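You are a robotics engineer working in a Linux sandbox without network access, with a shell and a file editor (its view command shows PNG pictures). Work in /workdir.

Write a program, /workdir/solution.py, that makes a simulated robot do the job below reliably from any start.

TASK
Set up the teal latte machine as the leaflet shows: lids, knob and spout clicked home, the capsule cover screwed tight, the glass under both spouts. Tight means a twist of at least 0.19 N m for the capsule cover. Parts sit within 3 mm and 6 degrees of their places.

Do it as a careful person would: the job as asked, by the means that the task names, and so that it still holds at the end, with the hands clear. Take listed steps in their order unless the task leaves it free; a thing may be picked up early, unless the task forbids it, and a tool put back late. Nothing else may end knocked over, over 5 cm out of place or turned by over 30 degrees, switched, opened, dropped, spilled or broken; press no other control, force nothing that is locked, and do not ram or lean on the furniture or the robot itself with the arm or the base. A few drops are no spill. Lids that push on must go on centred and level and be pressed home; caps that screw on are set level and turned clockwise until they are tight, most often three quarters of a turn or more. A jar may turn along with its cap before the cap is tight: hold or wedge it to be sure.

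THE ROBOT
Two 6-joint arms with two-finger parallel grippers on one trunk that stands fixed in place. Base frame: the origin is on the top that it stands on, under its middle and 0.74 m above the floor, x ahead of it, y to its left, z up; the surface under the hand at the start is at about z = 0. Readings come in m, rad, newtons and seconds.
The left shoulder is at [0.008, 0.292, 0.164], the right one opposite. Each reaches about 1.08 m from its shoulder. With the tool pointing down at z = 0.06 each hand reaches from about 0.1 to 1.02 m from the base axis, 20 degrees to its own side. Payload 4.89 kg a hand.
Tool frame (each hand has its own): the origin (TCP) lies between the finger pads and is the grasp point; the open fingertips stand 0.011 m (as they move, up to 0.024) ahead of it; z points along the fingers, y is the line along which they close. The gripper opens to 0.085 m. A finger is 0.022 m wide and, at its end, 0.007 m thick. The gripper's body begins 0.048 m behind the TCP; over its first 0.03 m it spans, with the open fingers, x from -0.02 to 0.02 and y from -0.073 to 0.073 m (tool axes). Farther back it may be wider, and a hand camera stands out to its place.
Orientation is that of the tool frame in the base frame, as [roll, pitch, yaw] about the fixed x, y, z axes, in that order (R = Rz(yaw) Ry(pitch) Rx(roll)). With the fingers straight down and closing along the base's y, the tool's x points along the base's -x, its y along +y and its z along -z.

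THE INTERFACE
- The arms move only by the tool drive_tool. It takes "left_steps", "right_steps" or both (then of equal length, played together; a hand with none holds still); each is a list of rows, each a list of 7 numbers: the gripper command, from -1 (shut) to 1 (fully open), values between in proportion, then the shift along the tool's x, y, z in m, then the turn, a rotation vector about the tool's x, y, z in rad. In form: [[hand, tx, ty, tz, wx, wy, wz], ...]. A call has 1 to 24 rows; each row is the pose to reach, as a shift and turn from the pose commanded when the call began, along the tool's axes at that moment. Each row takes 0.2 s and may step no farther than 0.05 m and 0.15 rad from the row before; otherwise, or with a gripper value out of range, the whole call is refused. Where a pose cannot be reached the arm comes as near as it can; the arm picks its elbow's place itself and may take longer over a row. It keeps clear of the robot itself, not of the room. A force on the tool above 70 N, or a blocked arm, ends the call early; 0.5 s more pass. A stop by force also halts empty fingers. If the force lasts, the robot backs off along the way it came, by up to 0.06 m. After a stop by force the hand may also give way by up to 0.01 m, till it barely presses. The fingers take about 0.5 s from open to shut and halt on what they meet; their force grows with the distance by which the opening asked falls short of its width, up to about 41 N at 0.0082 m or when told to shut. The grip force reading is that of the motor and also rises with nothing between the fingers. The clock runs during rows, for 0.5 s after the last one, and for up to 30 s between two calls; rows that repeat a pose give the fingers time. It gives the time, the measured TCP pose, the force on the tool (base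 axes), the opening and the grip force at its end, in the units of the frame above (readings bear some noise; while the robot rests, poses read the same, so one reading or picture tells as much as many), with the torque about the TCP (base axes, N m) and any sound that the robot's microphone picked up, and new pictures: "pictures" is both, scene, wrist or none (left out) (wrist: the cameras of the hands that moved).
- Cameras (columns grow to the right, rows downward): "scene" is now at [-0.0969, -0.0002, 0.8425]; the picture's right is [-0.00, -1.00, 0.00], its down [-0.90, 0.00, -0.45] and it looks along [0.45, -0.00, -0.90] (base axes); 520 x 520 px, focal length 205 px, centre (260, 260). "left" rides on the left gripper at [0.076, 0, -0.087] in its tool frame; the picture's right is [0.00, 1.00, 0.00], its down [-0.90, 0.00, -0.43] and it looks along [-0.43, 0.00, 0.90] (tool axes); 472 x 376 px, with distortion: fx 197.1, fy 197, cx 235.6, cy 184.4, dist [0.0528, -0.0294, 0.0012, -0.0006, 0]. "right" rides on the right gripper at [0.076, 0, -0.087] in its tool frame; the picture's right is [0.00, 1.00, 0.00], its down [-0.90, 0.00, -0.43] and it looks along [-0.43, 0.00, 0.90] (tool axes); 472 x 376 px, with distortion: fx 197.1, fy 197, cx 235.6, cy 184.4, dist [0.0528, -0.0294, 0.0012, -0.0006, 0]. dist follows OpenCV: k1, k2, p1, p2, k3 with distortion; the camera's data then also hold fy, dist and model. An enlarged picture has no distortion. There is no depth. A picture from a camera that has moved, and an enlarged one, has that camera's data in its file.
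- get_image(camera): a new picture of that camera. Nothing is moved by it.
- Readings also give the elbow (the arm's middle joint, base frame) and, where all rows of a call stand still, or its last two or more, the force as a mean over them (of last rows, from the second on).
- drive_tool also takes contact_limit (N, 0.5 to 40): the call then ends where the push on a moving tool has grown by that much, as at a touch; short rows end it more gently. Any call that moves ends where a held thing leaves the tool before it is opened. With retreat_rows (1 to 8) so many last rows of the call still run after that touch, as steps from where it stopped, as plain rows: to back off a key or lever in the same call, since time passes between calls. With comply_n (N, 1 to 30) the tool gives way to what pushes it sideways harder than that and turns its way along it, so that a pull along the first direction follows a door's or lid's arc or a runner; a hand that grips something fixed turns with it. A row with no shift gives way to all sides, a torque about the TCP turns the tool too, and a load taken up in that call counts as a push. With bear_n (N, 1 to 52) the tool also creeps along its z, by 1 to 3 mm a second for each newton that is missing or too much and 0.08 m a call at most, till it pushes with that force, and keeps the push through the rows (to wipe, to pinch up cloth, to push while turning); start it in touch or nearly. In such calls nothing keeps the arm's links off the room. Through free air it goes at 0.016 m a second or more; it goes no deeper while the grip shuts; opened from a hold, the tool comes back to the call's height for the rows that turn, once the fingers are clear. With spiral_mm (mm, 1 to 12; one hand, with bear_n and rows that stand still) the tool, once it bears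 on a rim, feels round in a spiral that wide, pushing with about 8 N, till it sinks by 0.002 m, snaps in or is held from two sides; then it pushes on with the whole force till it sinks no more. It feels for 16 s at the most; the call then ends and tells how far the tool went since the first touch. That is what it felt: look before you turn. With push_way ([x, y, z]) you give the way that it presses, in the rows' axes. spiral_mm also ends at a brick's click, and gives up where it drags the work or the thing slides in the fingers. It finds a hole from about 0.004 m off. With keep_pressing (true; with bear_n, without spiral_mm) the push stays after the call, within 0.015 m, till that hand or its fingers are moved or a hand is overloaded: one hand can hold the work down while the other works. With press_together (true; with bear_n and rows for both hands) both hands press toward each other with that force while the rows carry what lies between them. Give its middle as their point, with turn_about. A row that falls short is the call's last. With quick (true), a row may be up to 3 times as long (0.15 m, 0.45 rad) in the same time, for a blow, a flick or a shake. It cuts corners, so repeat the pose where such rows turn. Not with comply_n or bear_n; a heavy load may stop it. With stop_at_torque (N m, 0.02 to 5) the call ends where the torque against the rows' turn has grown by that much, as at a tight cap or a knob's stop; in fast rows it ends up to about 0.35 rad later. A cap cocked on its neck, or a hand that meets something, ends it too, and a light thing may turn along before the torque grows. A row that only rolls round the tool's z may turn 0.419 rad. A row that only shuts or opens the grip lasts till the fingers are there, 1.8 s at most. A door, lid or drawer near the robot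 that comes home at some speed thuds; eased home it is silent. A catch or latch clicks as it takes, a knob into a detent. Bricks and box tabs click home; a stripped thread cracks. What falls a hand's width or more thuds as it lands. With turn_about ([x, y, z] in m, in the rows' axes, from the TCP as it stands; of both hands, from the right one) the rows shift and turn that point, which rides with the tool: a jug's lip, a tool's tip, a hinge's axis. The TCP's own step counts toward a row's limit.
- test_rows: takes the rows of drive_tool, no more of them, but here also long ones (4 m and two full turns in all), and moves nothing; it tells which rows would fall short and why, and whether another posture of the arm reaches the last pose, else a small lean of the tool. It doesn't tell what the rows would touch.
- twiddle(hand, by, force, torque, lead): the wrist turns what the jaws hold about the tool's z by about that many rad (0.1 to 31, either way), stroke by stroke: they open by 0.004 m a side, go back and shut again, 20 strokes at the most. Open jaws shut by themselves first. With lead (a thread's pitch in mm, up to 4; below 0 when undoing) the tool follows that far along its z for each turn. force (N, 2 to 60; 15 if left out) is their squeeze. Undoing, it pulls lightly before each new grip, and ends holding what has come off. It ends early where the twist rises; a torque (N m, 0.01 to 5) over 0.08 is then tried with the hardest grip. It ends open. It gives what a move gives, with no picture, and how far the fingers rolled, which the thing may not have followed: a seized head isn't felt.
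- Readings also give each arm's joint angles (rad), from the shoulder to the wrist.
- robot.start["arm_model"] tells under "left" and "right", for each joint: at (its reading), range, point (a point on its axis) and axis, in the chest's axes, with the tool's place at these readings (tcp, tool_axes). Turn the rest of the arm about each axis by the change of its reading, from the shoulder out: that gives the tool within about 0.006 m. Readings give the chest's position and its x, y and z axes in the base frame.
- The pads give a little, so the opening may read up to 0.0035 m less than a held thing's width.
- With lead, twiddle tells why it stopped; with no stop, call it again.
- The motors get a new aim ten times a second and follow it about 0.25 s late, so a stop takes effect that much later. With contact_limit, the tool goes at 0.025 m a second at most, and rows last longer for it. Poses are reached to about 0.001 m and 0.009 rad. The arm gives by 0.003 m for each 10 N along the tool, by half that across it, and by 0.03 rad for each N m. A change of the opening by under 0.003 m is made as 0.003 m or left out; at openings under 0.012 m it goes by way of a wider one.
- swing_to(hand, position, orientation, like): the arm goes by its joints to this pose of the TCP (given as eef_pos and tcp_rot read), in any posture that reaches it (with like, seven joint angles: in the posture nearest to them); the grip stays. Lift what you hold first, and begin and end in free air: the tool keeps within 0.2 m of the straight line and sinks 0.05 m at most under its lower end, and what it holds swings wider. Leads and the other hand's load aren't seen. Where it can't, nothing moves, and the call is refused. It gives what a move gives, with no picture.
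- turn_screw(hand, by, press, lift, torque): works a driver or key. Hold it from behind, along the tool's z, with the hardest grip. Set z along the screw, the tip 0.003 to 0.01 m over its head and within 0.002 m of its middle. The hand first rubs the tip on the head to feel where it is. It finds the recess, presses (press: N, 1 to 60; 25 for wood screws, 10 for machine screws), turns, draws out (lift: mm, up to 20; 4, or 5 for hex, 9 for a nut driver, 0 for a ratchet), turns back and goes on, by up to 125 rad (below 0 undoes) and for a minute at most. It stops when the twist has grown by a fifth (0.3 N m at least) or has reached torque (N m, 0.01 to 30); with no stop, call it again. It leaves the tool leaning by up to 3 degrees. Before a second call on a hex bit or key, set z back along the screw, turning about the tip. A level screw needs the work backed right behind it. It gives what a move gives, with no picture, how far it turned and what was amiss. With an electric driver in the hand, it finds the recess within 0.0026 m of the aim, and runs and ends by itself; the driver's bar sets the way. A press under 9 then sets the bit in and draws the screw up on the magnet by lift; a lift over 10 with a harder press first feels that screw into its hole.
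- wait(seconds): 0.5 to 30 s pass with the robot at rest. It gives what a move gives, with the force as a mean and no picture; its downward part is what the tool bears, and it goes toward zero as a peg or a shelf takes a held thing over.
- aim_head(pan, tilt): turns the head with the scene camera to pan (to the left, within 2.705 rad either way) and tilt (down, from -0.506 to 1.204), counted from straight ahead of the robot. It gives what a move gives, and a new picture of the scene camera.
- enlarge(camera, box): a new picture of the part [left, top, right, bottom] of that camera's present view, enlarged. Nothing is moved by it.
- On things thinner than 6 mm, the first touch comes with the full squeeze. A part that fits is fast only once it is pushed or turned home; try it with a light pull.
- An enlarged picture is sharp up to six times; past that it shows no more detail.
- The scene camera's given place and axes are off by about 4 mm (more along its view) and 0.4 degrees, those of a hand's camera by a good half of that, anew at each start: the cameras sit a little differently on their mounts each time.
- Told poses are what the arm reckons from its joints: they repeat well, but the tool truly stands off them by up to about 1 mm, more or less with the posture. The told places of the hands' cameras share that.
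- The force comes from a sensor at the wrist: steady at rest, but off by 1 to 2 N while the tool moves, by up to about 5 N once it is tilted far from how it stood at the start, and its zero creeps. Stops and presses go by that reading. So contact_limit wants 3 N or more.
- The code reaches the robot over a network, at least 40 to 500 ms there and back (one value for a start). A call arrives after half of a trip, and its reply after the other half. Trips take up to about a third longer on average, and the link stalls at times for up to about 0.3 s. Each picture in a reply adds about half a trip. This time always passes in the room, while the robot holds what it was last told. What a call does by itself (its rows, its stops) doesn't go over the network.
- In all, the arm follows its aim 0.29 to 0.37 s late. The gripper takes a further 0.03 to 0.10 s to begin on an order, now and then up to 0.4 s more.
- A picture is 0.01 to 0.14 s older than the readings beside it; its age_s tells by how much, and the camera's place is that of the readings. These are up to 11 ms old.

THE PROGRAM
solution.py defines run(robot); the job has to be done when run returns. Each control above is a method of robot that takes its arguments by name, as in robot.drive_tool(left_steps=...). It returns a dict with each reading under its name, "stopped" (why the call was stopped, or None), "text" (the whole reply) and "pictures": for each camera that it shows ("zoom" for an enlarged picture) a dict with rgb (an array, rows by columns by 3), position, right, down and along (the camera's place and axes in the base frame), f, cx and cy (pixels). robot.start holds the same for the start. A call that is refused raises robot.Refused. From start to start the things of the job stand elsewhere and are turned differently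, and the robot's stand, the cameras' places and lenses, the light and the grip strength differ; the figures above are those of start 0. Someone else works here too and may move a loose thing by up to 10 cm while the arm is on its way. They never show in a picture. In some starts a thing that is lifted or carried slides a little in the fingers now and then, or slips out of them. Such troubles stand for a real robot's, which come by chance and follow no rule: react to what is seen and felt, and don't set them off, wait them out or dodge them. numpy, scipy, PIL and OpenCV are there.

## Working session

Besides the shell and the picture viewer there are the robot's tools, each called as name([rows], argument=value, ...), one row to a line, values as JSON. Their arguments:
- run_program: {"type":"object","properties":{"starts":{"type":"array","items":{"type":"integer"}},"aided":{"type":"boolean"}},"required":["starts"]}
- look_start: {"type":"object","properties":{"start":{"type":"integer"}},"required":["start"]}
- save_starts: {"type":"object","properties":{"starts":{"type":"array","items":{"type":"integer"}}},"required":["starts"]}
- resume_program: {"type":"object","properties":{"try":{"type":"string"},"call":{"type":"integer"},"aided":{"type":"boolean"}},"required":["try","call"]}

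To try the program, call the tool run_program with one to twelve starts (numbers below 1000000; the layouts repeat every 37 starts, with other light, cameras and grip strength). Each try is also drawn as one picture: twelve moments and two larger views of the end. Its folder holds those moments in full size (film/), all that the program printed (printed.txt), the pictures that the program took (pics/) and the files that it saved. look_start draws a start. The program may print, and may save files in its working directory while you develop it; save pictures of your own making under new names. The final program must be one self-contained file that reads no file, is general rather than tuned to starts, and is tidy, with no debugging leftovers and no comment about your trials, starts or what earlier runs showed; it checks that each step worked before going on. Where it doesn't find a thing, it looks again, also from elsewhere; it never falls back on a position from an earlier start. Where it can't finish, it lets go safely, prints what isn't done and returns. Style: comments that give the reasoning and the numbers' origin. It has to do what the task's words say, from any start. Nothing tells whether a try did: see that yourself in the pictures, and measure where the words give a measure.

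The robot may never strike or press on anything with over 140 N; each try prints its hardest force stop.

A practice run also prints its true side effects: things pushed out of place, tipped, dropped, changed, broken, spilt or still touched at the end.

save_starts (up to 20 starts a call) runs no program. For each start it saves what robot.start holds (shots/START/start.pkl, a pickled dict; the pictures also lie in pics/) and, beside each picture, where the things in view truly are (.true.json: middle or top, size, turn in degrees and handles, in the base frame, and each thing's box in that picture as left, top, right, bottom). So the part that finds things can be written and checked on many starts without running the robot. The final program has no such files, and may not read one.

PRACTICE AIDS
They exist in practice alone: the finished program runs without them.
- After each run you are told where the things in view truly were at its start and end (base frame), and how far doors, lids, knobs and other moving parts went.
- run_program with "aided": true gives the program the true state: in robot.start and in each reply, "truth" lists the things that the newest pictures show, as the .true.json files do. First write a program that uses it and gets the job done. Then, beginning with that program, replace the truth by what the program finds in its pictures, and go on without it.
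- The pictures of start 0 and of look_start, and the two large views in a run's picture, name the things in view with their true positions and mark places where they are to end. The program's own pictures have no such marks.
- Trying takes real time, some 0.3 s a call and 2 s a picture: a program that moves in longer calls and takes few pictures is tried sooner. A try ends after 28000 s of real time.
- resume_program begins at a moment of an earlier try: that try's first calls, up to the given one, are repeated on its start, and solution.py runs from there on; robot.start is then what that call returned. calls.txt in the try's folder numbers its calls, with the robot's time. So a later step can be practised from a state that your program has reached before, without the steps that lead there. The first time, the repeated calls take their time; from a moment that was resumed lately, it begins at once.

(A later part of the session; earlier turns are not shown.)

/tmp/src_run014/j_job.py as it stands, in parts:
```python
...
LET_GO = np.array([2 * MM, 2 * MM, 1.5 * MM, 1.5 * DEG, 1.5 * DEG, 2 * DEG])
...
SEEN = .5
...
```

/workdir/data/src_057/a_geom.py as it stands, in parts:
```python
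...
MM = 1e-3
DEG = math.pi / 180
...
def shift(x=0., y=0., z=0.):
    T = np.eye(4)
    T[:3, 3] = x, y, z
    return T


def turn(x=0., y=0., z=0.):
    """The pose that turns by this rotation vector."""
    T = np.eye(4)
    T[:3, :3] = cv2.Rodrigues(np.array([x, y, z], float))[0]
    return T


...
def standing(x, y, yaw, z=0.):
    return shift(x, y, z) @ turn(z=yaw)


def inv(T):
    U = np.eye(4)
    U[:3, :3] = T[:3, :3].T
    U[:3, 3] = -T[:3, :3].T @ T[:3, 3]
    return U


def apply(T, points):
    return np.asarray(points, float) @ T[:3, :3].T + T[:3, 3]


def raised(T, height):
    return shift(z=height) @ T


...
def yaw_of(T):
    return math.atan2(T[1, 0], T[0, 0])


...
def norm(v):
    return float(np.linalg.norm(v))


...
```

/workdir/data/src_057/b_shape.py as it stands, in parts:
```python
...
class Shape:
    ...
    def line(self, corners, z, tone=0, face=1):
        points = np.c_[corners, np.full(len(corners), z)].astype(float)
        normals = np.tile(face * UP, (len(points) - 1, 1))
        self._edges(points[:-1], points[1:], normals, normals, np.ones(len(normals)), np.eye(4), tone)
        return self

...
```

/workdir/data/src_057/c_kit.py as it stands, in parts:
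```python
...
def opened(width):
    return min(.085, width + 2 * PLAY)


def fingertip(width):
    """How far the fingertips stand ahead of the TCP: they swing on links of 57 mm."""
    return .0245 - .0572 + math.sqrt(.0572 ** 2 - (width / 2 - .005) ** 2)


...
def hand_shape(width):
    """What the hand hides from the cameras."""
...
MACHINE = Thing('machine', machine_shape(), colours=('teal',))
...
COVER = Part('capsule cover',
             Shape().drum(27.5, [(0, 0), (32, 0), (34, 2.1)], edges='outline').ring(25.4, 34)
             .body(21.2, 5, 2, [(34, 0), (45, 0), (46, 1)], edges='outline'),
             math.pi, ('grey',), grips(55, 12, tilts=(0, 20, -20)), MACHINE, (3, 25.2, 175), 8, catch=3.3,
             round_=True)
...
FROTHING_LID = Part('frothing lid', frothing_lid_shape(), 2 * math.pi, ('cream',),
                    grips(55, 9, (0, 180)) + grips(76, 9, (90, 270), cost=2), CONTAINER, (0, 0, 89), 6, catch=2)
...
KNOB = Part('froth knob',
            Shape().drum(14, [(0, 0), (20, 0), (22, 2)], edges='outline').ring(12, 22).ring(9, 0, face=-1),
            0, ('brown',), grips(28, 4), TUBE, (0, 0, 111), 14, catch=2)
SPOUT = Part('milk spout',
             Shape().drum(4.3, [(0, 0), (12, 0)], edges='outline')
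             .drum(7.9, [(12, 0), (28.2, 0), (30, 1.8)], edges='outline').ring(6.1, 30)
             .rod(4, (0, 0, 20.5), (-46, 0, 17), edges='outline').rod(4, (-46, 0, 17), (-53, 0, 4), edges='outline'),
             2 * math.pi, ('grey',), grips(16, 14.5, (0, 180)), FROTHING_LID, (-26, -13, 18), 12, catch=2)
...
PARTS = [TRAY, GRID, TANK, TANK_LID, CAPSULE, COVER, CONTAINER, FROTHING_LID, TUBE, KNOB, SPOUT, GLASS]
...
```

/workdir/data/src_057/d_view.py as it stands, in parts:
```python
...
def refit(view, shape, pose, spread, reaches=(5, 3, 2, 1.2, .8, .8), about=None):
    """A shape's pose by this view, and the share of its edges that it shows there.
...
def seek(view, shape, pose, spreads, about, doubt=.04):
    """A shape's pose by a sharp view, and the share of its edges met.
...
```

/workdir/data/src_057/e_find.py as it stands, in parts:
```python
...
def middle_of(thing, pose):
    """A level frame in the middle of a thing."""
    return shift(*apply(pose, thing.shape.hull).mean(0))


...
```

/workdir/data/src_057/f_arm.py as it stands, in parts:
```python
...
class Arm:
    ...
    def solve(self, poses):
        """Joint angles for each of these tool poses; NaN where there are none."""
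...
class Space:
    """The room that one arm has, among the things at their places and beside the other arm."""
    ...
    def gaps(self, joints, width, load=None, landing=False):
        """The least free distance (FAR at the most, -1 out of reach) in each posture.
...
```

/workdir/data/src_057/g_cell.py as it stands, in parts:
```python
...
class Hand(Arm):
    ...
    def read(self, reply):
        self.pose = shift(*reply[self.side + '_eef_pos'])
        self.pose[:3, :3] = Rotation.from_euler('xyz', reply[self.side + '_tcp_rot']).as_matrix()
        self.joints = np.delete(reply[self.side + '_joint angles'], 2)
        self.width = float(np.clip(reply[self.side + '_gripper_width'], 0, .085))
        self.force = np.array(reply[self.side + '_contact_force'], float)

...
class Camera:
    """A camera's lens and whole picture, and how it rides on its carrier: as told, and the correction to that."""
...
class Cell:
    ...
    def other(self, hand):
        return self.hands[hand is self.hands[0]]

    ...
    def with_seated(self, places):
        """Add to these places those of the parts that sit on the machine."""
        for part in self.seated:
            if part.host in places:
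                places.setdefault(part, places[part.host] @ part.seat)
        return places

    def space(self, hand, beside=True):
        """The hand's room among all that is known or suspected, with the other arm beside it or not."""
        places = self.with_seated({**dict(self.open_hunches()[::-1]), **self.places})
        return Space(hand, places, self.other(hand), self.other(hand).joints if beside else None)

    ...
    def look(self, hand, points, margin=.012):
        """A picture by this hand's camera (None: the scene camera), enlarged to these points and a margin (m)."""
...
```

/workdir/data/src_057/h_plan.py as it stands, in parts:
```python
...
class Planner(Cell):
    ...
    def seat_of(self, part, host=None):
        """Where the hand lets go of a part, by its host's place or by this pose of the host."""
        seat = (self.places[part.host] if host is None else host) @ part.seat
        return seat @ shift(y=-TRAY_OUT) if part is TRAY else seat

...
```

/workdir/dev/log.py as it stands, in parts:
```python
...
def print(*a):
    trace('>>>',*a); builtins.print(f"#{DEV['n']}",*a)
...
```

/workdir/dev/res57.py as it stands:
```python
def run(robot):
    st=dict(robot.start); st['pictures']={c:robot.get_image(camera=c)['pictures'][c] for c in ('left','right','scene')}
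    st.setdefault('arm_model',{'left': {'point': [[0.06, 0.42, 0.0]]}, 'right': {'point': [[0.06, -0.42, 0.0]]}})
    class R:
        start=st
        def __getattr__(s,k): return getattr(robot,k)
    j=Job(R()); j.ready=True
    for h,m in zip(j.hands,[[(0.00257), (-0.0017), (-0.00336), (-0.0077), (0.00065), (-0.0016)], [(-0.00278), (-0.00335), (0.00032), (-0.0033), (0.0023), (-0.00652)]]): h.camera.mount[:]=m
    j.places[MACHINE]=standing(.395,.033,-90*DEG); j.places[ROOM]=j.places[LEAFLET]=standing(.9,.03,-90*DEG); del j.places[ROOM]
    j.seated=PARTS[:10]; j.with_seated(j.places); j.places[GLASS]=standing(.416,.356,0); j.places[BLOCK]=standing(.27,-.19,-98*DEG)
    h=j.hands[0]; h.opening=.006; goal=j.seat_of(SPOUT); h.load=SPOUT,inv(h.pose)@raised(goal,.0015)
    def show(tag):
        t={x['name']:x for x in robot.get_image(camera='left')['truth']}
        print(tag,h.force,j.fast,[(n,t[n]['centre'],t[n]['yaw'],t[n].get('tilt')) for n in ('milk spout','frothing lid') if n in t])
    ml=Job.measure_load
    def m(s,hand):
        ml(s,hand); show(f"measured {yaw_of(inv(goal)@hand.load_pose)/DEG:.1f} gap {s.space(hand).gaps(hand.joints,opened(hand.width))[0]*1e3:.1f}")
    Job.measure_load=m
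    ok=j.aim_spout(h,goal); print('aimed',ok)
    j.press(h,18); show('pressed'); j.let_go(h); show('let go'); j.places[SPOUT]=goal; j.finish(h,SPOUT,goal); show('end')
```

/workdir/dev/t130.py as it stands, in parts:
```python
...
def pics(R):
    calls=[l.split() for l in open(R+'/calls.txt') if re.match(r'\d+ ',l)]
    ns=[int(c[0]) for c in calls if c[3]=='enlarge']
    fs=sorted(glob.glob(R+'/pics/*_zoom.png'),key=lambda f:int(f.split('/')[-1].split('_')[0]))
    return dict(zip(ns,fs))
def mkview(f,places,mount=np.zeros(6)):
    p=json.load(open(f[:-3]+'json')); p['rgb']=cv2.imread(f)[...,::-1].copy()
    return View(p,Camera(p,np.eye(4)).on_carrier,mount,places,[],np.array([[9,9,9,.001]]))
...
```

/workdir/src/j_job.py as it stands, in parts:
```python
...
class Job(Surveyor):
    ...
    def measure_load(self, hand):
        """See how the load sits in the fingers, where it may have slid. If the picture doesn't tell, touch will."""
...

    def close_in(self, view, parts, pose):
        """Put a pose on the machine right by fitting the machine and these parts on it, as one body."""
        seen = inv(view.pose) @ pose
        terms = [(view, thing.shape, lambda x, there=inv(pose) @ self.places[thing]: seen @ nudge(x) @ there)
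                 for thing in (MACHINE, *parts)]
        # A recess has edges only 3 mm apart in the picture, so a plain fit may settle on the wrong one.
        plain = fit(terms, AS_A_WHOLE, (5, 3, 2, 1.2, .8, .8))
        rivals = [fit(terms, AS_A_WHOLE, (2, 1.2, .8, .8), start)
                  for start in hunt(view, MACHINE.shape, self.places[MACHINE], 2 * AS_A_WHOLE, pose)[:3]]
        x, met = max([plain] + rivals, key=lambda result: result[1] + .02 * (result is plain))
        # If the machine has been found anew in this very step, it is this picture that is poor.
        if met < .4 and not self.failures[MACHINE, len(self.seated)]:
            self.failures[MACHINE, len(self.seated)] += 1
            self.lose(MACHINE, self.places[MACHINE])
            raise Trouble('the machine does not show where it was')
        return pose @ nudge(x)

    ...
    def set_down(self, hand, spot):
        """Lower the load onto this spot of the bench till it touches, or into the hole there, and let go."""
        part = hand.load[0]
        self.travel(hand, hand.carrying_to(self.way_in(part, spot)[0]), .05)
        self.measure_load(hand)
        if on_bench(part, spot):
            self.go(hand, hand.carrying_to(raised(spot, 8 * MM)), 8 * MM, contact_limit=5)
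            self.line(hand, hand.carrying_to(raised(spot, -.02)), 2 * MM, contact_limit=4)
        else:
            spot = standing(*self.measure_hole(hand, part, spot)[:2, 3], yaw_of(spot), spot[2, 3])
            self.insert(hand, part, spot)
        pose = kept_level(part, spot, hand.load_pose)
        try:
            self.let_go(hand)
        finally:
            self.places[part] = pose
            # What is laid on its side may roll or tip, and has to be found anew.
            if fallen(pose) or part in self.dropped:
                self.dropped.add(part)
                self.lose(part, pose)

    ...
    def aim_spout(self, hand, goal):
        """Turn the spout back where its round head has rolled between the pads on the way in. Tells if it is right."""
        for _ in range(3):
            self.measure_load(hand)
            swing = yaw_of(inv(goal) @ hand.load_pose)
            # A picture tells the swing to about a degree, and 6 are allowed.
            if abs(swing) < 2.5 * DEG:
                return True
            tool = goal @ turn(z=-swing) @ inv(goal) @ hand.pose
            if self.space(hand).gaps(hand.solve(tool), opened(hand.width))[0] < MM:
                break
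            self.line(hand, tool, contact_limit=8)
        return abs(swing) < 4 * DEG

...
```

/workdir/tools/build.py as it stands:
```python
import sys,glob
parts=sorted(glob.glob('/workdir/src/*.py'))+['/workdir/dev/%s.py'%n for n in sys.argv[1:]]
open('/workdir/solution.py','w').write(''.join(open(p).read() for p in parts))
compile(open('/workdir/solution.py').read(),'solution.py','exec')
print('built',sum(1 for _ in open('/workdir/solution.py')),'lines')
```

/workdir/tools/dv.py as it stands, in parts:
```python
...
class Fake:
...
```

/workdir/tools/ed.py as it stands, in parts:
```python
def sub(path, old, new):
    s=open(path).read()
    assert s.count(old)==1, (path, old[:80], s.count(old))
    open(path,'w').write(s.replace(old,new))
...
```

```bash
cd /workdir && sed -n 154,200p src/f_arm.py && cat > dev/t133.py <<'E'
exec(open('/workdir/tools/dv.py').read())
j=Job(Fake(0)); j.places[MACHINE]=standing(.395,.033,-90*DEG); j.seated=PARTS[:10]; j.with_seated(j.places)
h=j.hands[0]; T=shift(.3368,-.0349,.1571); T[:3,:3]=Rotation.from_euler('xyz',[3.138,.065,1.564]).as_matrix(); goal=j.seat_of(SPOUT)
print(goal[:3,3])
for a in (0,-3,-6,-10,-20,3,6,10,20):
    q=h.solve(goal@turn(z=a*DEG)@inv(goal)@T)
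    print(a,[(w,l,round(j.space(h).gaps(q,w,landing=l)[0]*1e3,1)) for w in (.016,.028) for l in (False,True)],
      {t.name:round(Space(h,{t:P},j.other(h),None).gaps(q,.028)[0]*1e3,1) for t,P in j.places.items() if t in (MACHINE,KNOB,FROTHING_LID,COVER)})
E
python3 dev/t133.py
```

```text
            extent = (np.linalg.norm(middles - centre[:, None], axis=2) + radii).max(1)
            for frame, size in blocks:
                rows = block_gaps(centre, frame, size) - extent < least
                if lands:
                    rows &= lowest < frame[2, 3] + np.abs(frame[2, :3]) @ size[:3] - MM
                if rows.any():
                    least[rows] = np.minimum(least[rows], (block_gaps(middles[rows], frame, size) - radii).min(1))
        for middles, radii, *_ in groups[1:]:
            least = np.minimum(least, ball_gaps(middles, radii, self.other, self.other_radii))
            least = np.minimum(least, ball_gaps(middles, radii, links[:, :20], self.arm.RADII[:20] + .01))
        folded = ball_gaps(links[:, 22:], self.arm.RADII[22:], links[:, :12], self.arm.RADII[:12] + .022)
        gaps[valid] = np.minimum(least, folded)
        return gaps

    def shoulder_gap(self, joints, load):
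        """How near a load comes to the shoulders. The robot keeps its hands off them, but knows nothing of loads."""
        return min((clearance(np.array([links[3:8], self.other[3:8]]), {load[0]: pose @ load[1]}) - Arm.BULK[3:8]).min()
                   for pose, links in zip(*self.arm.links(joints)))

    def line_gaps(self, lines, width):
        """The least gap along each of these chains of tool poses, which lead to a part or away from it."""
        joints = self.arm.solve(lines).reshape(len(lines), -1, 6)
        # A jump of a joint means that the wrist would have to unwind on the way.
        joints[~(np.abs(np.diff(joints, axis=1)).max((1, 2), initial=0) < 1)] = np.nan
        return self.gaps(joints, width, landing=True).reshape(len(lines), -1).min(1)

    def route(self, start, goal, width, load=None, floor=0., patience=200):
        """Joint angles, in small steps, of a free way between two postures; or None.

        The lowest way straight over the things, and over the floor, comes first: a load that
        slips then falls least far.
        """
        ends = np.array([start, goal])
        tight = self.gaps(ends, width, load) - 1.5 * MM
        if not np.isfinite(ends).all() or tight[1] < -1.5 * MM:
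            return None
        poses = self.arm.links(ends)[0]

        def free(postures):
            """Away from its ends a way keeps 20 mm clear of everything."""
            away = np.linalg.norm(self.arm.links(postures)[0][:, None, :3, 3] - poses[:, :3, 3], axis=2)
            needed = np.minimum(.02, (tight + .1 * np.maximum(away - .03, 0)).min(1))
            return self.gaps(postures, width, load) >= needed

        def climb(end, height):
            """The postures up from one end; a tilted hand may first draw back from under something."""
            pose = poses[end]
[ 0.34 -0.04  0.12]
0 [(0.016, False, np.float64(0.2)), (0.016, True, np.float64(9.8)), (0.028, False, np.float64(0.9)), (0.028, True, np.float64(9.9))] {'machine': np.float64(9.9), 'capsule cover': np.float64(29.1), 'frothing lid': np.float64(0.9), 'froth knob': np.float64(14.7)}
-3 [(0.016, False, np.float64(0.2)), (0.016, True, np.float64(10.7)), (0.028, False, np.float64(0.9)), (0.028, True, np.float64(11.0))] {'machine': np.float64(11.0), 'capsule cover': np.float64(31.1), 'frothing lid': np.float64(0.9), 'froth knob': np.float64(13.8)}
-6 [(0.016, False, np.float64(0.2)), (0.016, True, np.float64(11.6)), (0.028, False, np.float64(0.9)), (0.028, True, np.float64(12.2))] {'machine': np.float64(12.2), 'capsule cover': np.float64(33.2), 'frothing lid': np.float64(0.9), 'froth knob': np.float64(12.9)}
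-10 [(0.016, False, np.float64(0.2)), (0.016, True, np.float64(12.8)), (0.028, False, np.float64(0.9)), (0.028, True, np.float64(11.8))] {'machine': np.float64(13.9), 'capsule cover': np.float64(36.1), 'frothing lid': np.float64(0.9), 'froth knob': np.float64(11.8)}
-20 [(0.016, False, np.float64(0.2)), (0.016, True, np.float64(12.7)), (0.028, False, np.float64(0.9)), (0.028, True, np.float64(9.4))] {'machine': np.float64(18.2), 'capsule cover': np.float64(29.2), 'frothing lid': np.float64(0.9), 'froth knob': np.float64(9.4)}
3 [(0.016, False, np.float64(0.2)), (0.016, True, np.float64(9.1)), (0.028, False, np.float64(0.9)), (0.028, True, np.float64(8.7))] {'machine': np.float64(8.7), 'capsule cover': np.float64(27.1), 'frothing lid': np.float64(0.9), 'froth knob': np.float64(15.6)}
6 [(0.016, False, np.float64(0.2)), (0.016, True, np.float64(8.4)), (0.028, False, np.float64(0.9)), (0.028, True, np.float64(7.7))] {'machine': np.float64(7.7), 'capsule cover': np.float64(25.3), 'frothing lid': np.float64(0.9), 'froth knob': np.float64(16.6)}
10 [(0.016, False, np.float64(0.2)), (0.016, True, np.float64(7.6)), (0.028, False, np.float64(0.9)), (0.028, True, np.float64(6.3))] {'machine': np.float64(6.3), 'capsule cover': np.float64(23.1), 'frothing lid': np.float64(0.9), 'froth knob': np.float64(17.8)}
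20 [(0.016, False, np.float64(0.2)), (0.016, True, np.float64(6.4)), (0.028, False, np.float64(1.0)), (0.028, True, np.float64(3.3))] {'machine': np.float64(3.3), 'capsule cover': np.float64(19.8), 'frothing lid': np.float64(1.0), 'froth knob': np.float64(21.1)}
```

```bash
cd /workdir && python3 - <<'E'
exec(open('tools/ed.py').read())
sub('src/j_job.py','gaps(hand.solve(tool), opened(hand.width))[0] < MM','gaps(hand.solve(tool), opened(hand.width), landing=True)[0] < MM')
sub('dev/res57.py',"""    ok=j.aim_spout(h,goal); print('aimed',ok)
""","""    ok=j.aim_spout(h,goal); print('aimed',ok)
    for a in (-9,10):
        P=h.load_pose; j.line(h,goal@turn(z=a*DEG)@inv(goal)@h.pose); h.load=SPOUT,inv(h.pose)@P
        ok=j.aim_spout(h,goal); print(a,'aimed',ok)
""")
E
python3 tools/build.py res57
```

```text
built 2698 lines
```

resume_program(try="057_start1237", call=610, aided=true)

```text
start 1237: the program ran to its end; ended at 992 s after 23 calls; force stops 0; side effects: none; picture: runs/060_start1237/film.png
truly, at the start (base frame, m): teal latte machine middle [0.395, 0.033, 0.092], turned -90.0 degrees; small drip tray middle [0.358, 0.258, 0.012], turned 133.0 degrees; drip grid middle [0.487, 0.256, 0.007], turned -31.0 degrees; tall water tank middle [0.55, 0.406, 0.07], turned -143.0 degrees; purple coffee capsule middle [0.267, -0.059, 0.013], turned 104.0 degrees; short milk container middle [0.412, -0.218, 0.048], turned 6.0 degrees; suction tube middle [0.263, -0.236, 0.069], turned -98.0 degrees; latte glass middle [0.416, 0.356, 0.038], turned -72.0 degrees; water tank lid middle [0.176, 0.274, 0.013], turned 97.0 degrees; capsule cover middle [0.209, 0.062, 0.023], turned -132.0 degrees; frothing lid middle [0.21, -0.357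, 0.015], turned 147.0 degrees; froth knob middle [0.211, -0.015, 0.011], turned 113.0 degrees; milk spout middle [0.274, -0.165, 0.038], turned -98.0 degrees; leaflet middle [0.624, 0.03, 0.233], turned -90.0 degrees; drying block middle [0.27, -0.19, 0.018], turned -98.0 degrees; letter d middle [0.443, -0.446, 0.038], turned -90.0 degrees
truly, at the end (base frame, m): teal latte machine middle [0.395, 0.033, 0.092], turned -90.0 degrees; small drip tray middle [0.349, 0.03, 0.02], turned 89.0 degrees; drip grid middle [0.35, 0.03, 0.033], turned 89.0 degrees; tall water tank middle [0.415, 0.123, 0.082], turned 90.0 degrees; short milk container middle [0.35, -0.062, 0.06], turned 90.0 degrees; suction tube middle [0.354, -0.075, 0.083], turned -70.0 degrees; latte glass middle [0.416, 0.356, 0.038], turned -72.0 degrees; water tank lid middle [0.415, 0.123, 0.159], turned 90.0 degrees; capsule cover middle [0.42, 0.03, 0.198], turned 96.0 degrees; frothing lid middle [0.35, -0.062, 0.116], turned -90.0 degrees; froth knob middle [0.354, -0.076, 0.142], turned 97.0 degrees; milk spout middle [0.337, -0.011, 0.134], turned -90.0 degrees; drying block middle [0.27, -0.19, 0.018], turned -98.0 degrees; leaflet middle [0.624, 0.03, 0.233], turned -90.0 degrees; letter d middle [0.443, -0.446, 0.038], turned -90.0 degrees; letter h middle [0.387, -0.446, 0.038], turned -90.0 degrees
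measured 5.7 gap 0.4 [-0.6  0.6  4.9] False [('milk spout', [0.335, -0.011, 0.135], -85.0, 2), ('frothing lid', [0.35, -0.061, 0.116], -90.0, 0)]
measured 0.1 gap 1.1 [-1.3  1.2  5. ] False [('milk spout', [0.338, -0.011, 0.135], -90.0, 2), ('frothing lid', [0.35, -0.061, 0.116], -90.0, 0)]
aimed True
measured -1.6 gap 1.0 [-1.2  1.1  5. ] False [('milk spout', [0.341, -0.011, 0.135], -100.0, 2), ('frothing lid', [0.35, -0.061, 0.116], -90.0, 0)]
-9 aimed True
measured 0.5 gap 1.1 [-1.3  0.9  5. ] False [('milk spout', [0.337, -0.011, 0.135], -90.0, 2), ('frothing lid', [0.35, -0.061, 0.116], -90.0, 0)]
10 aimed True
pressed [-1.6  1.8  7.8] True [('milk spout', [0.337, -0.011, 0.134], -90.0, 0), ('frothing lid', [0.35, -0.061, 0.116], -90.0, 0)]
let go [-0.3 -0.1  0.2] True [('milk spout', [0.337, -0.011, 0.134], -90.0, 0), ('frothing lid', [0.35, -0.062, 0.116], -90.0, 0)]
end [-0.3 -0.1  0.2] True [('milk spout', [0.337, -0.011, 0.134], -90.0, 0), ('frothing lid', [0.35, -0.062, 0.116], -90.0, 0)]
```

```bash
cd /workdir && python3 - <<'E'
exec(open('tools/ed.py').read())
sub('src/j_job.py','''            self.measure_load(hand)
            swing = yaw_of(inv(goal) @ hand.load_pose)
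''','''            self.measure_swing(hand)
            swing = yaw_of(inv(goal) @ hand.load_pose)
''')
sub('src/j_job.py','''    def close_in(self, view, parts, pose):
''','''    def measure_swing(self, hand):
        """See which way the spout in the fingers points. A fit finds its arm from 5 mm off, which is 5 degrees."""
        pose = hand.load_pose
        view = self.look(hand, apply(pose, SPOUT.shape.hull), .02)
        fits = [refit(view, SPOUT.shape, pose @ turn(z=swing * DEG), LET_GO[0]) for swing in range(-24, 25, 4)]
        found, met = max(fits, key=lambda result: result[1] - .3 * abs(yaw_of(inv(pose) @ result[0])))
        if met > SEEN:
            hand.load = SPOUT, inv(hand.pose) @ found

    def close_in(self, view, parts, pose):
''')
s=open('dev/res57.py').read().replace('measure_load','measure_swing').replace('(-9,10)','(-9,10,-16,15,-4,3.5)'); open('dev/res57.py','w').write(s)
E
cat > dev/t134.py <<'E'
src=open('/workdir/dev/t130.py').read().split("if __name")[0]; exec(src)
j=Job(Fake(0)); oc=j.hands[0].camera.on_carrier
for run in sys.argv[1:]:
  for row in open(f'/workdir/data/ends_{run}.txt'):
    s=row.split('|')[0]; mx,my,ma=map(float,row.split('|')[1].split()); P=pics(f'/workdir/runs/{run}_start{s}')
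    j.places={MACHINE:standing(mx*MM,my*MM,ma*DEG)}; j.seated=PARTS[:10]; j.with_seated(j.places); seat=j.seat_of(SPOUT); out=[]
    for n in sorted(P)[-45:]:
        p=json.load(open(P[n][:-3]+'json')); tool=Camera(dict(p,rgb=0),np.eye(4)).on_carrier@inv(oc)
        tip=apply(tool,(0,0,fingertip(.016))); d=tip-seat[:3,3]
        if norm(d[:2])>.007 or not .058<d[2]<.072: continue
        v=mkview(P[n],j.places); best=None
        for z,w in ((.047,.016),(0,.028)):
            v.screens=[(hand_shape(w),tool)]; pose,met=seek(v,SPOUT.shape,raised(seat,z),LET_GO,middle_of(SPOUT,raised(seat,z)))
            if not best or met>best[0]: best=met,pose,w
        met,pose,w=best
        if met<.5: continue
        v.screens=[(hand_shape(w),tool)]; res=[]
        for a in (0,-12,12):
            Q=pose@turn(z=a*DEG); fits=[refit(v,SPOUT.shape,Q@turn(z=k*DEG),LET_GO[0]) for k in range(-24,25,4)]
            f,m=max(fits,key=lambda r:r[1]-.3*abs(yaw_of(inv(Q)@r[0]))); res.append(round(yaw_of(inv(seat)@f)/DEG,1))
            if a==0: wrong=max([r[1] for r in fits if abs(yaw_of(inv(pose)@r[0]))>3*DEG],default=0)
        print(s,n,'held' if w<.02 else 'free',f'met {met:.2f} wrong {wrong:.2f}',res,flush=True)
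E
(OMP_NUM_THREADS=1 timeout 200 python3 dev/t134.py 057 > /tmp/a.txt 2>&1 &  OMP_NUM_THREADS=1 timeout 200 python3 dev/t134.py 052 > /tmp/b.txt 2>&1; wait); cat /tmp/a.txt /tmp/b.txt; python3 tools/build.py res57
```

```text
1222 514 held met 0.76 wrong 0.64 [0.3, 0.3, 0.3]
1222 515 held met 0.63 wrong 0.59 [0.5, 0.5, 12.8]
1222 528 free met 0.73 wrong 0.53 [-0.2, -0.6, -0.2]
1225 629 held met 0.81 wrong 0.68 [0.4, 0.4, 0.4]
1225 630 held met 0.59 wrong 0.58 [-0.8, -12.8, 11.2]
1225 643 free met 0.78 wrong 0.59 [1.0, 1.0, 1.0]
1228 492 held met 0.90 wrong 0.54 [-0.1, -0.1, -0.1]
1228 493 held met 0.93 wrong 0.59 [0.5, 0.5, 0.5]
1228 506 free met 0.91 wrong 0.65 [-0.9, -0.9, -0.9]
1231 501 held met 0.87 wrong 0.56 [0.4, 0.4, 0.4]
1231 502 held met 0.86 wrong 0.59 [0.5, 0.5, 0.5]
1231 511 free met 0.83 wrong 0.61 [-2.1, -2.1, -2.1]
1231 524 free met 0.86 wrong 0.65 [-1.0, -1.0, -1.0]
1234 490 held met 0.79 wrong 0.64 [0.8, 0.8, 0.8]
1234 491 held met 0.67 wrong 0.66 [0.4, -11.7, 12.3]
1234 566 free met 0.72 wrong 0.51 [-0.3, -0.3, -0.3]
1237 603 held met 0.89 wrong 0.57 [-0.1, -0.1, -0.1]
1237 604 held met 0.92 wrong 0.63 [0.3, 0.3, 0.3]
1237 616 free met 0.87 wrong 0.59 [5.6, 5.6, 5.6]
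1239 576 held met 0.84 wrong 0.71 [0.5, 0.5, 0.5]
1239 577 held met 0.67 wrong 0.66 [1.8, -10.0, 13.7]
1239 612 free met 0.88 wrong 0.71 [-1.1, -1.1, -1.1]
1239 624 free met 0.84 wrong 0.66 [-1.0, -1.0, -1.0]
1243 635 held met 0.91 wrong 0.56 [0.7, 0.7, 0.7]
1243 636 held met 0.91 wrong 0.62 [0.7, 0.7, 0.7]
1243 648 free met 0.88 wrong 0.68 [0.2, 0.2, 0.2]
1246 475 held met 0.76 wrong 0.62 [1.8, 1.5, 1.8]
1246 476 held met 0.75 wrong 0.74 [1.1, -11.2, 13.0]
1246 497 free met 0.84 wrong 0.60 [1.1, 1.1, 1.1]
1249 461 held met 0.80 wrong 0.68 [-0.4, -0.4, -0.4]
1249 462 held met 0.65 wrong 0.60 [-0.1, -0.1, -0.1]
1249 495 free met 0.77 wrong 0.60 [-0.2, -0.2, -0.2]
1252 531 held met 0.80 wrong 0.65 [-0.2, -0.2, -0.2]
1252 532 held met 0.69 wrong 0.66 [-0.5, -0.5, -0.5]
1252 544 free met 0.77 wrong 0.53 [-0.1, -0.1, -0.1]
1256 855 held met 0.81 wrong 0.69 [0.3, 0.3, 0.3]
1256 856 held met 0.78 wrong 0.77 [0.2, -11.4, 0.2]
1256 869 free met 0.84 wrong 0.62 [-3.5, -3.5, -3.5]
1256 896 held met 0.86 wrong 0.56 [0.6, 0.6, 0.6]
1256 897 held met 0.86 wrong 0.59 [0.0, 0.0, 0.0]
1256 923 free met 0.81 wrong 0.59 [0.4, 0.4, 0.4]
1256 936 free met 0.86 wrong 0.57 [0.9, 0.9, 0.9]
1184 741 held met 0.83 wrong 0.53 [0.6, 0.6, 0.6]
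1184 742 held met 0.87 wrong 0.60 [0.3, 0.3, 0.3]
1184 755 free met 0.85 wrong 0.62 [0.1, 0.1, 0.1]
1184 768 free met 0.86 wrong 0.63 [-0.9, -0.9, -0.9]
1187 461 held met 0.85 wrong 0.76 [-0.1, -0.1, -0.1]
1187 462 held met 0.80 wrong 0.79 [0.2, -15.4, 11.9]
1187 474 free met 0.87 wrong 0.67 [-0.3, -0.3, -0.3]
1190 528 held met 0.76 wrong 0.59 [0.5, 0.5, 0.5]
1190 529 held met 0.60 wrong 0.61 [0.7, 0.7, 0.7]
1190 542 free met 0.81 wrong 0.57 [-1.1, -1.1, -1.1]
1193 520 held met 0.91 wrong 0.55 [-0.0, -0.0, -0.0]
1193 521 held met 0.92 wrong 0.57 [0.3, -0.0, 0.3]
1193 533 free met 0.92 wrong 0.67 [-0.3, -0.6, -0.3]
1196 514 held met 0.88 wrong 0.55 [-0.6, -0.6, -0.6]
1196 515 held met 0.93 wrong 0.59 [-0.5, -0.5, -0.5]
1196 527 free met 0.91 wrong 0.68 [-1.2, -1.2, -1.2]
1199 499 free met 0.82 wrong 0.63 [-3.0, -3.0, -3.0]
1203 511 held met 0.80 wrong 0.68 [0.0, 0.0, 0.0]
1203 512 held met 0.75 wrong 0.70 [0.1, 0.1, 12.3]
1203 570 free met 0.80 wrong 0.61 [0.8, 0.8, 0.8]
1205 539 held met 0.80 wrong 0.64 [-0.2, -0.2, -0.2]
1205 540 held met 0.69 wrong 0.71 [-0.1, -12.3, 11.9]
1205 617 free met 0.81 wrong 0.58 [0.1, 0.1, 0.1]
1208 588 held met 0.78 wrong 0.64 [0.5, 0.5, 0.5]
1208 589 held met 0.68 wrong 0.67 [0.3, -15.7, 12.2]
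1208 602 free met 0.74 wrong 0.54 [0.1, 0.1, 0.1]
1211 482 held met 0.80 wrong 0.70 [-0.3, -0.3, 0.0]
1211 483 held met 0.78 wrong 0.73 [-0.2, -12.1, -0.2]
1211 496 free met 0.80 wrong 0.57 [-1.0, -1.0, -1.0]
1211 508 free met 0.81 wrong 0.60 [-0.8, -0.8, -0.8]
1214 530 held met 0.92 wrong 0.59 [-0.3, -0.3, -0.3]
1214 531 held met 0.94 wrong 0.57 [-0.3, -0.3, -0.3]
1214 544 free met 0.92 wrong 0.65 [0.1, -0.2, 0.1]
1217 506 held met 0.77 wrong 0.54 [-0.0, -0.0, -0.0]
1217 507 held met 0.79 wrong 0.54 [-0.3, -0.3, -0.3]
built 2707 lines
```

resume_program(try="057_start1237", call=610, aided=true)

```text
start 1237: the program ran to its end; ended at 1037 s after 67 calls; force stops 0; side effects: none; picture: runs/061_start1237/film.png
truly, at the start (base frame, m): teal latte machine middle [0.395, 0.033, 0.092], turned -90.0 degrees; small drip tray middle [0.358, 0.258, 0.012], turned 133.0 degrees; drip grid middle [0.487, 0.256, 0.007], turned -31.0 degrees; tall water tank middle [0.55, 0.406, 0.07], turned -143.0 degrees; purple coffee capsule middle [0.267, -0.059, 0.013], turned 104.0 degrees; short milk container middle [0.412, -0.218, 0.048], turned 6.0 degrees; suction tube middle [0.263, -0.236, 0.069], turned -98.0 degrees; latte glass middle [0.416, 0.356, 0.038], turned -72.0 degrees; water tank lid middle [0.176, 0.274, 0.013], turned 97.0 degrees; capsule cover middle [0.209, 0.062, 0.023], turned -132.0 degrees; frothing lid middle [0.21, -0.357, 0.015], turned 147.0 degrees; froth knob middle [0.211, -0.015, 0.011], turned 113.0 degrees; milk spout middle [0.274, -0.165, 0.038], turned -98.0 degrees; leaflet middle [0.624, 0.03, 0.233], turned -90.0 degrees; drying block middle [0.27, -0.19, 0.018], turned -98.0 degrees; letter d middle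 [0.443, -0.446, 0.038], turned -90.0 degrees
truly, at the end (base frame, m): teal latte machine middle [0.395, 0.033, 0.092], turned -90.0 degrees; small drip tray middle [0.349, 0.03, 0.02], turned 89.0 degrees; drip grid middle [0.35, 0.03, 0.033], turned 89.0 degrees; tall water tank middle [0.415, 0.123, 0.082], turned 90.0 degrees; short milk container middle [0.35, -0.061, 0.06], turned 90.0 degrees; suction tube middle [0.354, -0.075, 0.083], turned -70.0 degrees; latte glass middle [0.416, 0.356, 0.038], turned -72.0 degrees; water tank lid middle [0.415, 0.123, 0.159], turned 90.0 degrees; capsule cover middle [0.42, 0.03, 0.198], turned 96.0 degrees; frothing lid middle [0.35, -0.061, 0.116], turned -90.0 degrees; froth knob middle [0.354, -0.075, 0.142], turned 97.0 degrees; milk spout middle [0.335, -0.011, 0.134], turned -86.0 degrees; drying block middle [0.27, -0.19, 0.018], turned -98.0 degrees; leaflet middle [0.624, 0.03, 0.233], turned -90.0 degrees; letter d middle [0.443, -0.446, 0.038], turned -90.0 degrees; letter h middle [0.387, -0.446, 0.038], turned -90.0 degrees
'milk spout', [0.335, -0.011, 0.135], -85.0, 2), ('frothing lid', [0.35, -0.061, 0.116], -90.0, 0)]
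measured -0.3 gap 1.1 [-1.5  1.   5.3] False [('milk spout', [0.337, -0.011, 0.135], -90.0, 2), ('frothing lid', [0.35, -0.061, 0.116], -90.0, 0)]
aimed True
measured -9.0 gap 1.0 [-0.7  0.9  5. ] False [('milk spout', [0.341, -0.011, 0.135], -99.0, 2), ('frothing lid', [0.35, -0.061, 0.116], -90.0, 0)]
measured -0.1 gap 1.4 [-1.3  0.9  5. ] False [('milk spout', [0.337, -0.011, 0.135], -90.0, 2), ('frothing lid', [0.35, -0.061, 0.116], -90.0, 0)]
-9 aimed True
measured 10.2 gap 1.0 [-0.3 -0.1  5.2] False [('milk spout', [0.333, -0.011, 0.135], -80.0, 2), ('frothing lid', [0.35, -0.061, 0.116], -90.0, 0)]
measured 0.1 gap 1.2 [-1.   1.2  4.9] False [('milk spout', [0.338, -0.011, 0.135], -90.0, 2), ('frothing lid', [0.35, -0.061, 0.116], -90.0, 0)]
10 aimed True
measured -10.8 gap 0.2 [-4.   1.4  5.1] False [('milk spout', [0.341, -0.011, 0.134], -101.0, 3), ('frothing lid', [0.35, -0.061, 0.116], -90.0, 0)]
measured 0.1 gap 0.8 [-1.1 -0.4  4.5] False [('milk spout', [0.338, -0.011, 0.134], -90.0, 3), ('frothing lid', [0.35, -0.061, 0.116], -90.0, 0)]
-16 aimed True
measured 14.2 gap 1.0 [-0.1  0.4  5.2] False [('milk spout', [0.331, -0.012, 0.134], -76.0, 3), ('frothing lid', [0.35, -0.061, 0.116], -90.0, 0)]
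measured 0.8 gap 0.4 [-0.9  0.2  4.4] False [('milk spout', [0.337, -0.011, 0.134], -90.0, 2), ('frothing lid', [0.35, -0.061, 0.116], -90.0, 0)]
15 aimed True
measured -2.6 gap -0.6 [-0.6  0.5  3.1] False [('milk spout', [0.339, -0.011, 0.135], -93.0, 1), ('frothing lid', [0.35, -0.061, 0.116], -90.0, 0)]
measured -0.2 gap -0.5 [-0.2  0.3  3.1] False [('milk spout', [0.338, -0.01, 0.135], -91.0, 1), ('frothing lid', [0.35, -0.061, 0.116], -90.0, 0)]
-4 aimed True
measured 2.7 gap -0.6 [-1.   0.4  3. ] False [('milk spout', [0.336, -0.01, 0.135], -87.0, 2), ('frothing lid', [0.35, -0.061, 0.116], -90.0, 0)]
measured 0.4 gap -0.1 [-0.5 -0.5  3.3] False [('milk spout', [0.337, -0.011, 0.135], -90.0, 2), ('frothing lid', [0.35, -0.061, 0.116], -90.0, 0)]
3.5 aimed True
pressed [-1.   0.4  3.5] False [('milk spout', [0.337, -0.011, 0.135], -90.0, 2), ('frothing lid', [0.35, -0.061, 0.116], -90.0, 0)]
let go [-0.8  0.7  0. ] False [('milk spout', [0.336, -0.011, 0.134], -87.0, 3), ('frothing lid', [0.35, -0.061, 0.116], -90.0, 0)]
end [-0.4  0.3  0.2] True [('milk spout', [0.335, -0.011, 0.134], -86.0, 0), ('frothing lid', [0.35, -0.061, 0.116], -90.0, 0)]
```

```bash
cd /workdir && python3 tools/build.py && awk 'length>120' solution.py | wc -l; grep -n -i -E "start [0-9]|trial|earlier run|truth|debug|TODO|open\(|pickle|DEV" solution.py; diff data/solution_057.py solution.py; cp solution.py data/solution_062.py; cp -r src data/src_062; ls runs | grep -E "start12(6|7|8|9)[0-9]$"
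```

```text
built 2682 lines
0
2265a2266,2274
>     def measure_swing(self, hand):
>         """See which way the spout in the fingers points. A fit finds its arm from 5 mm off, which is 5 degrees."""
>         pose = hand.load_pose
>         view = self.look(hand, apply(pose, SPOUT.shape.hull), .02)
>         fits = [refit(view, SPOUT.shape, pose @ turn(z=swing * DEG), LET_GO[0]) for swing in range(-24, 25, 4)]
>         found, met = max(fits, key=lambda result: result[1] - .3 * abs(yaw_of(inv(pose) @ result[0])))
>         if met > SEEN:
>             hand.load = SPOUT, inv(hand.pose) @ found
> 
2385c2394
<             elif part.catch and plan.grip in part.grips:
---
>             elif part.catch and plan.grip in part.grips and (part is not SPOUT or self.aim_spout(hand, goal)):
2420c2429,2430
<             if met > SEEN and near and off[2, 3] < 1.5 * MM and lean_of(off) < 2.5 * DEG:
---
>             # On the rim it leans by over 4 degrees, or lies 6 mm high. A picture tells these to 1 degree and 2 mm.
>             if met > SEEN and near and off[2, 3] < 3 * MM and lean_of(off) < 2.2 * DEG:
2463a2474,2487
> 
>     def aim_spout(self, hand, goal):
>         """Turn the spout back where its round head has rolled between the pads on the way in. Tells if it is right."""
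>         for _ in range(3):
>             self.measure_swing(hand)
>             swing = yaw_of(inv(goal) @ hand.load_pose)
>             # A picture tells the swing to about a degree, and 6 are allowed.
>             if abs(swing) < 2.5 * DEG:
>                 return True
>             tool = goal @ turn(z=-swing) @ inv(goal) @ hand.pose
>             if self.space(hand).gaps(hand.solve(tool), opened(hand.width), landing=True)[0] < MM:
>                 break
>             self.line(hand, tool, contact_limit=8)
>         return abs(swing) < 4 * DEG
```

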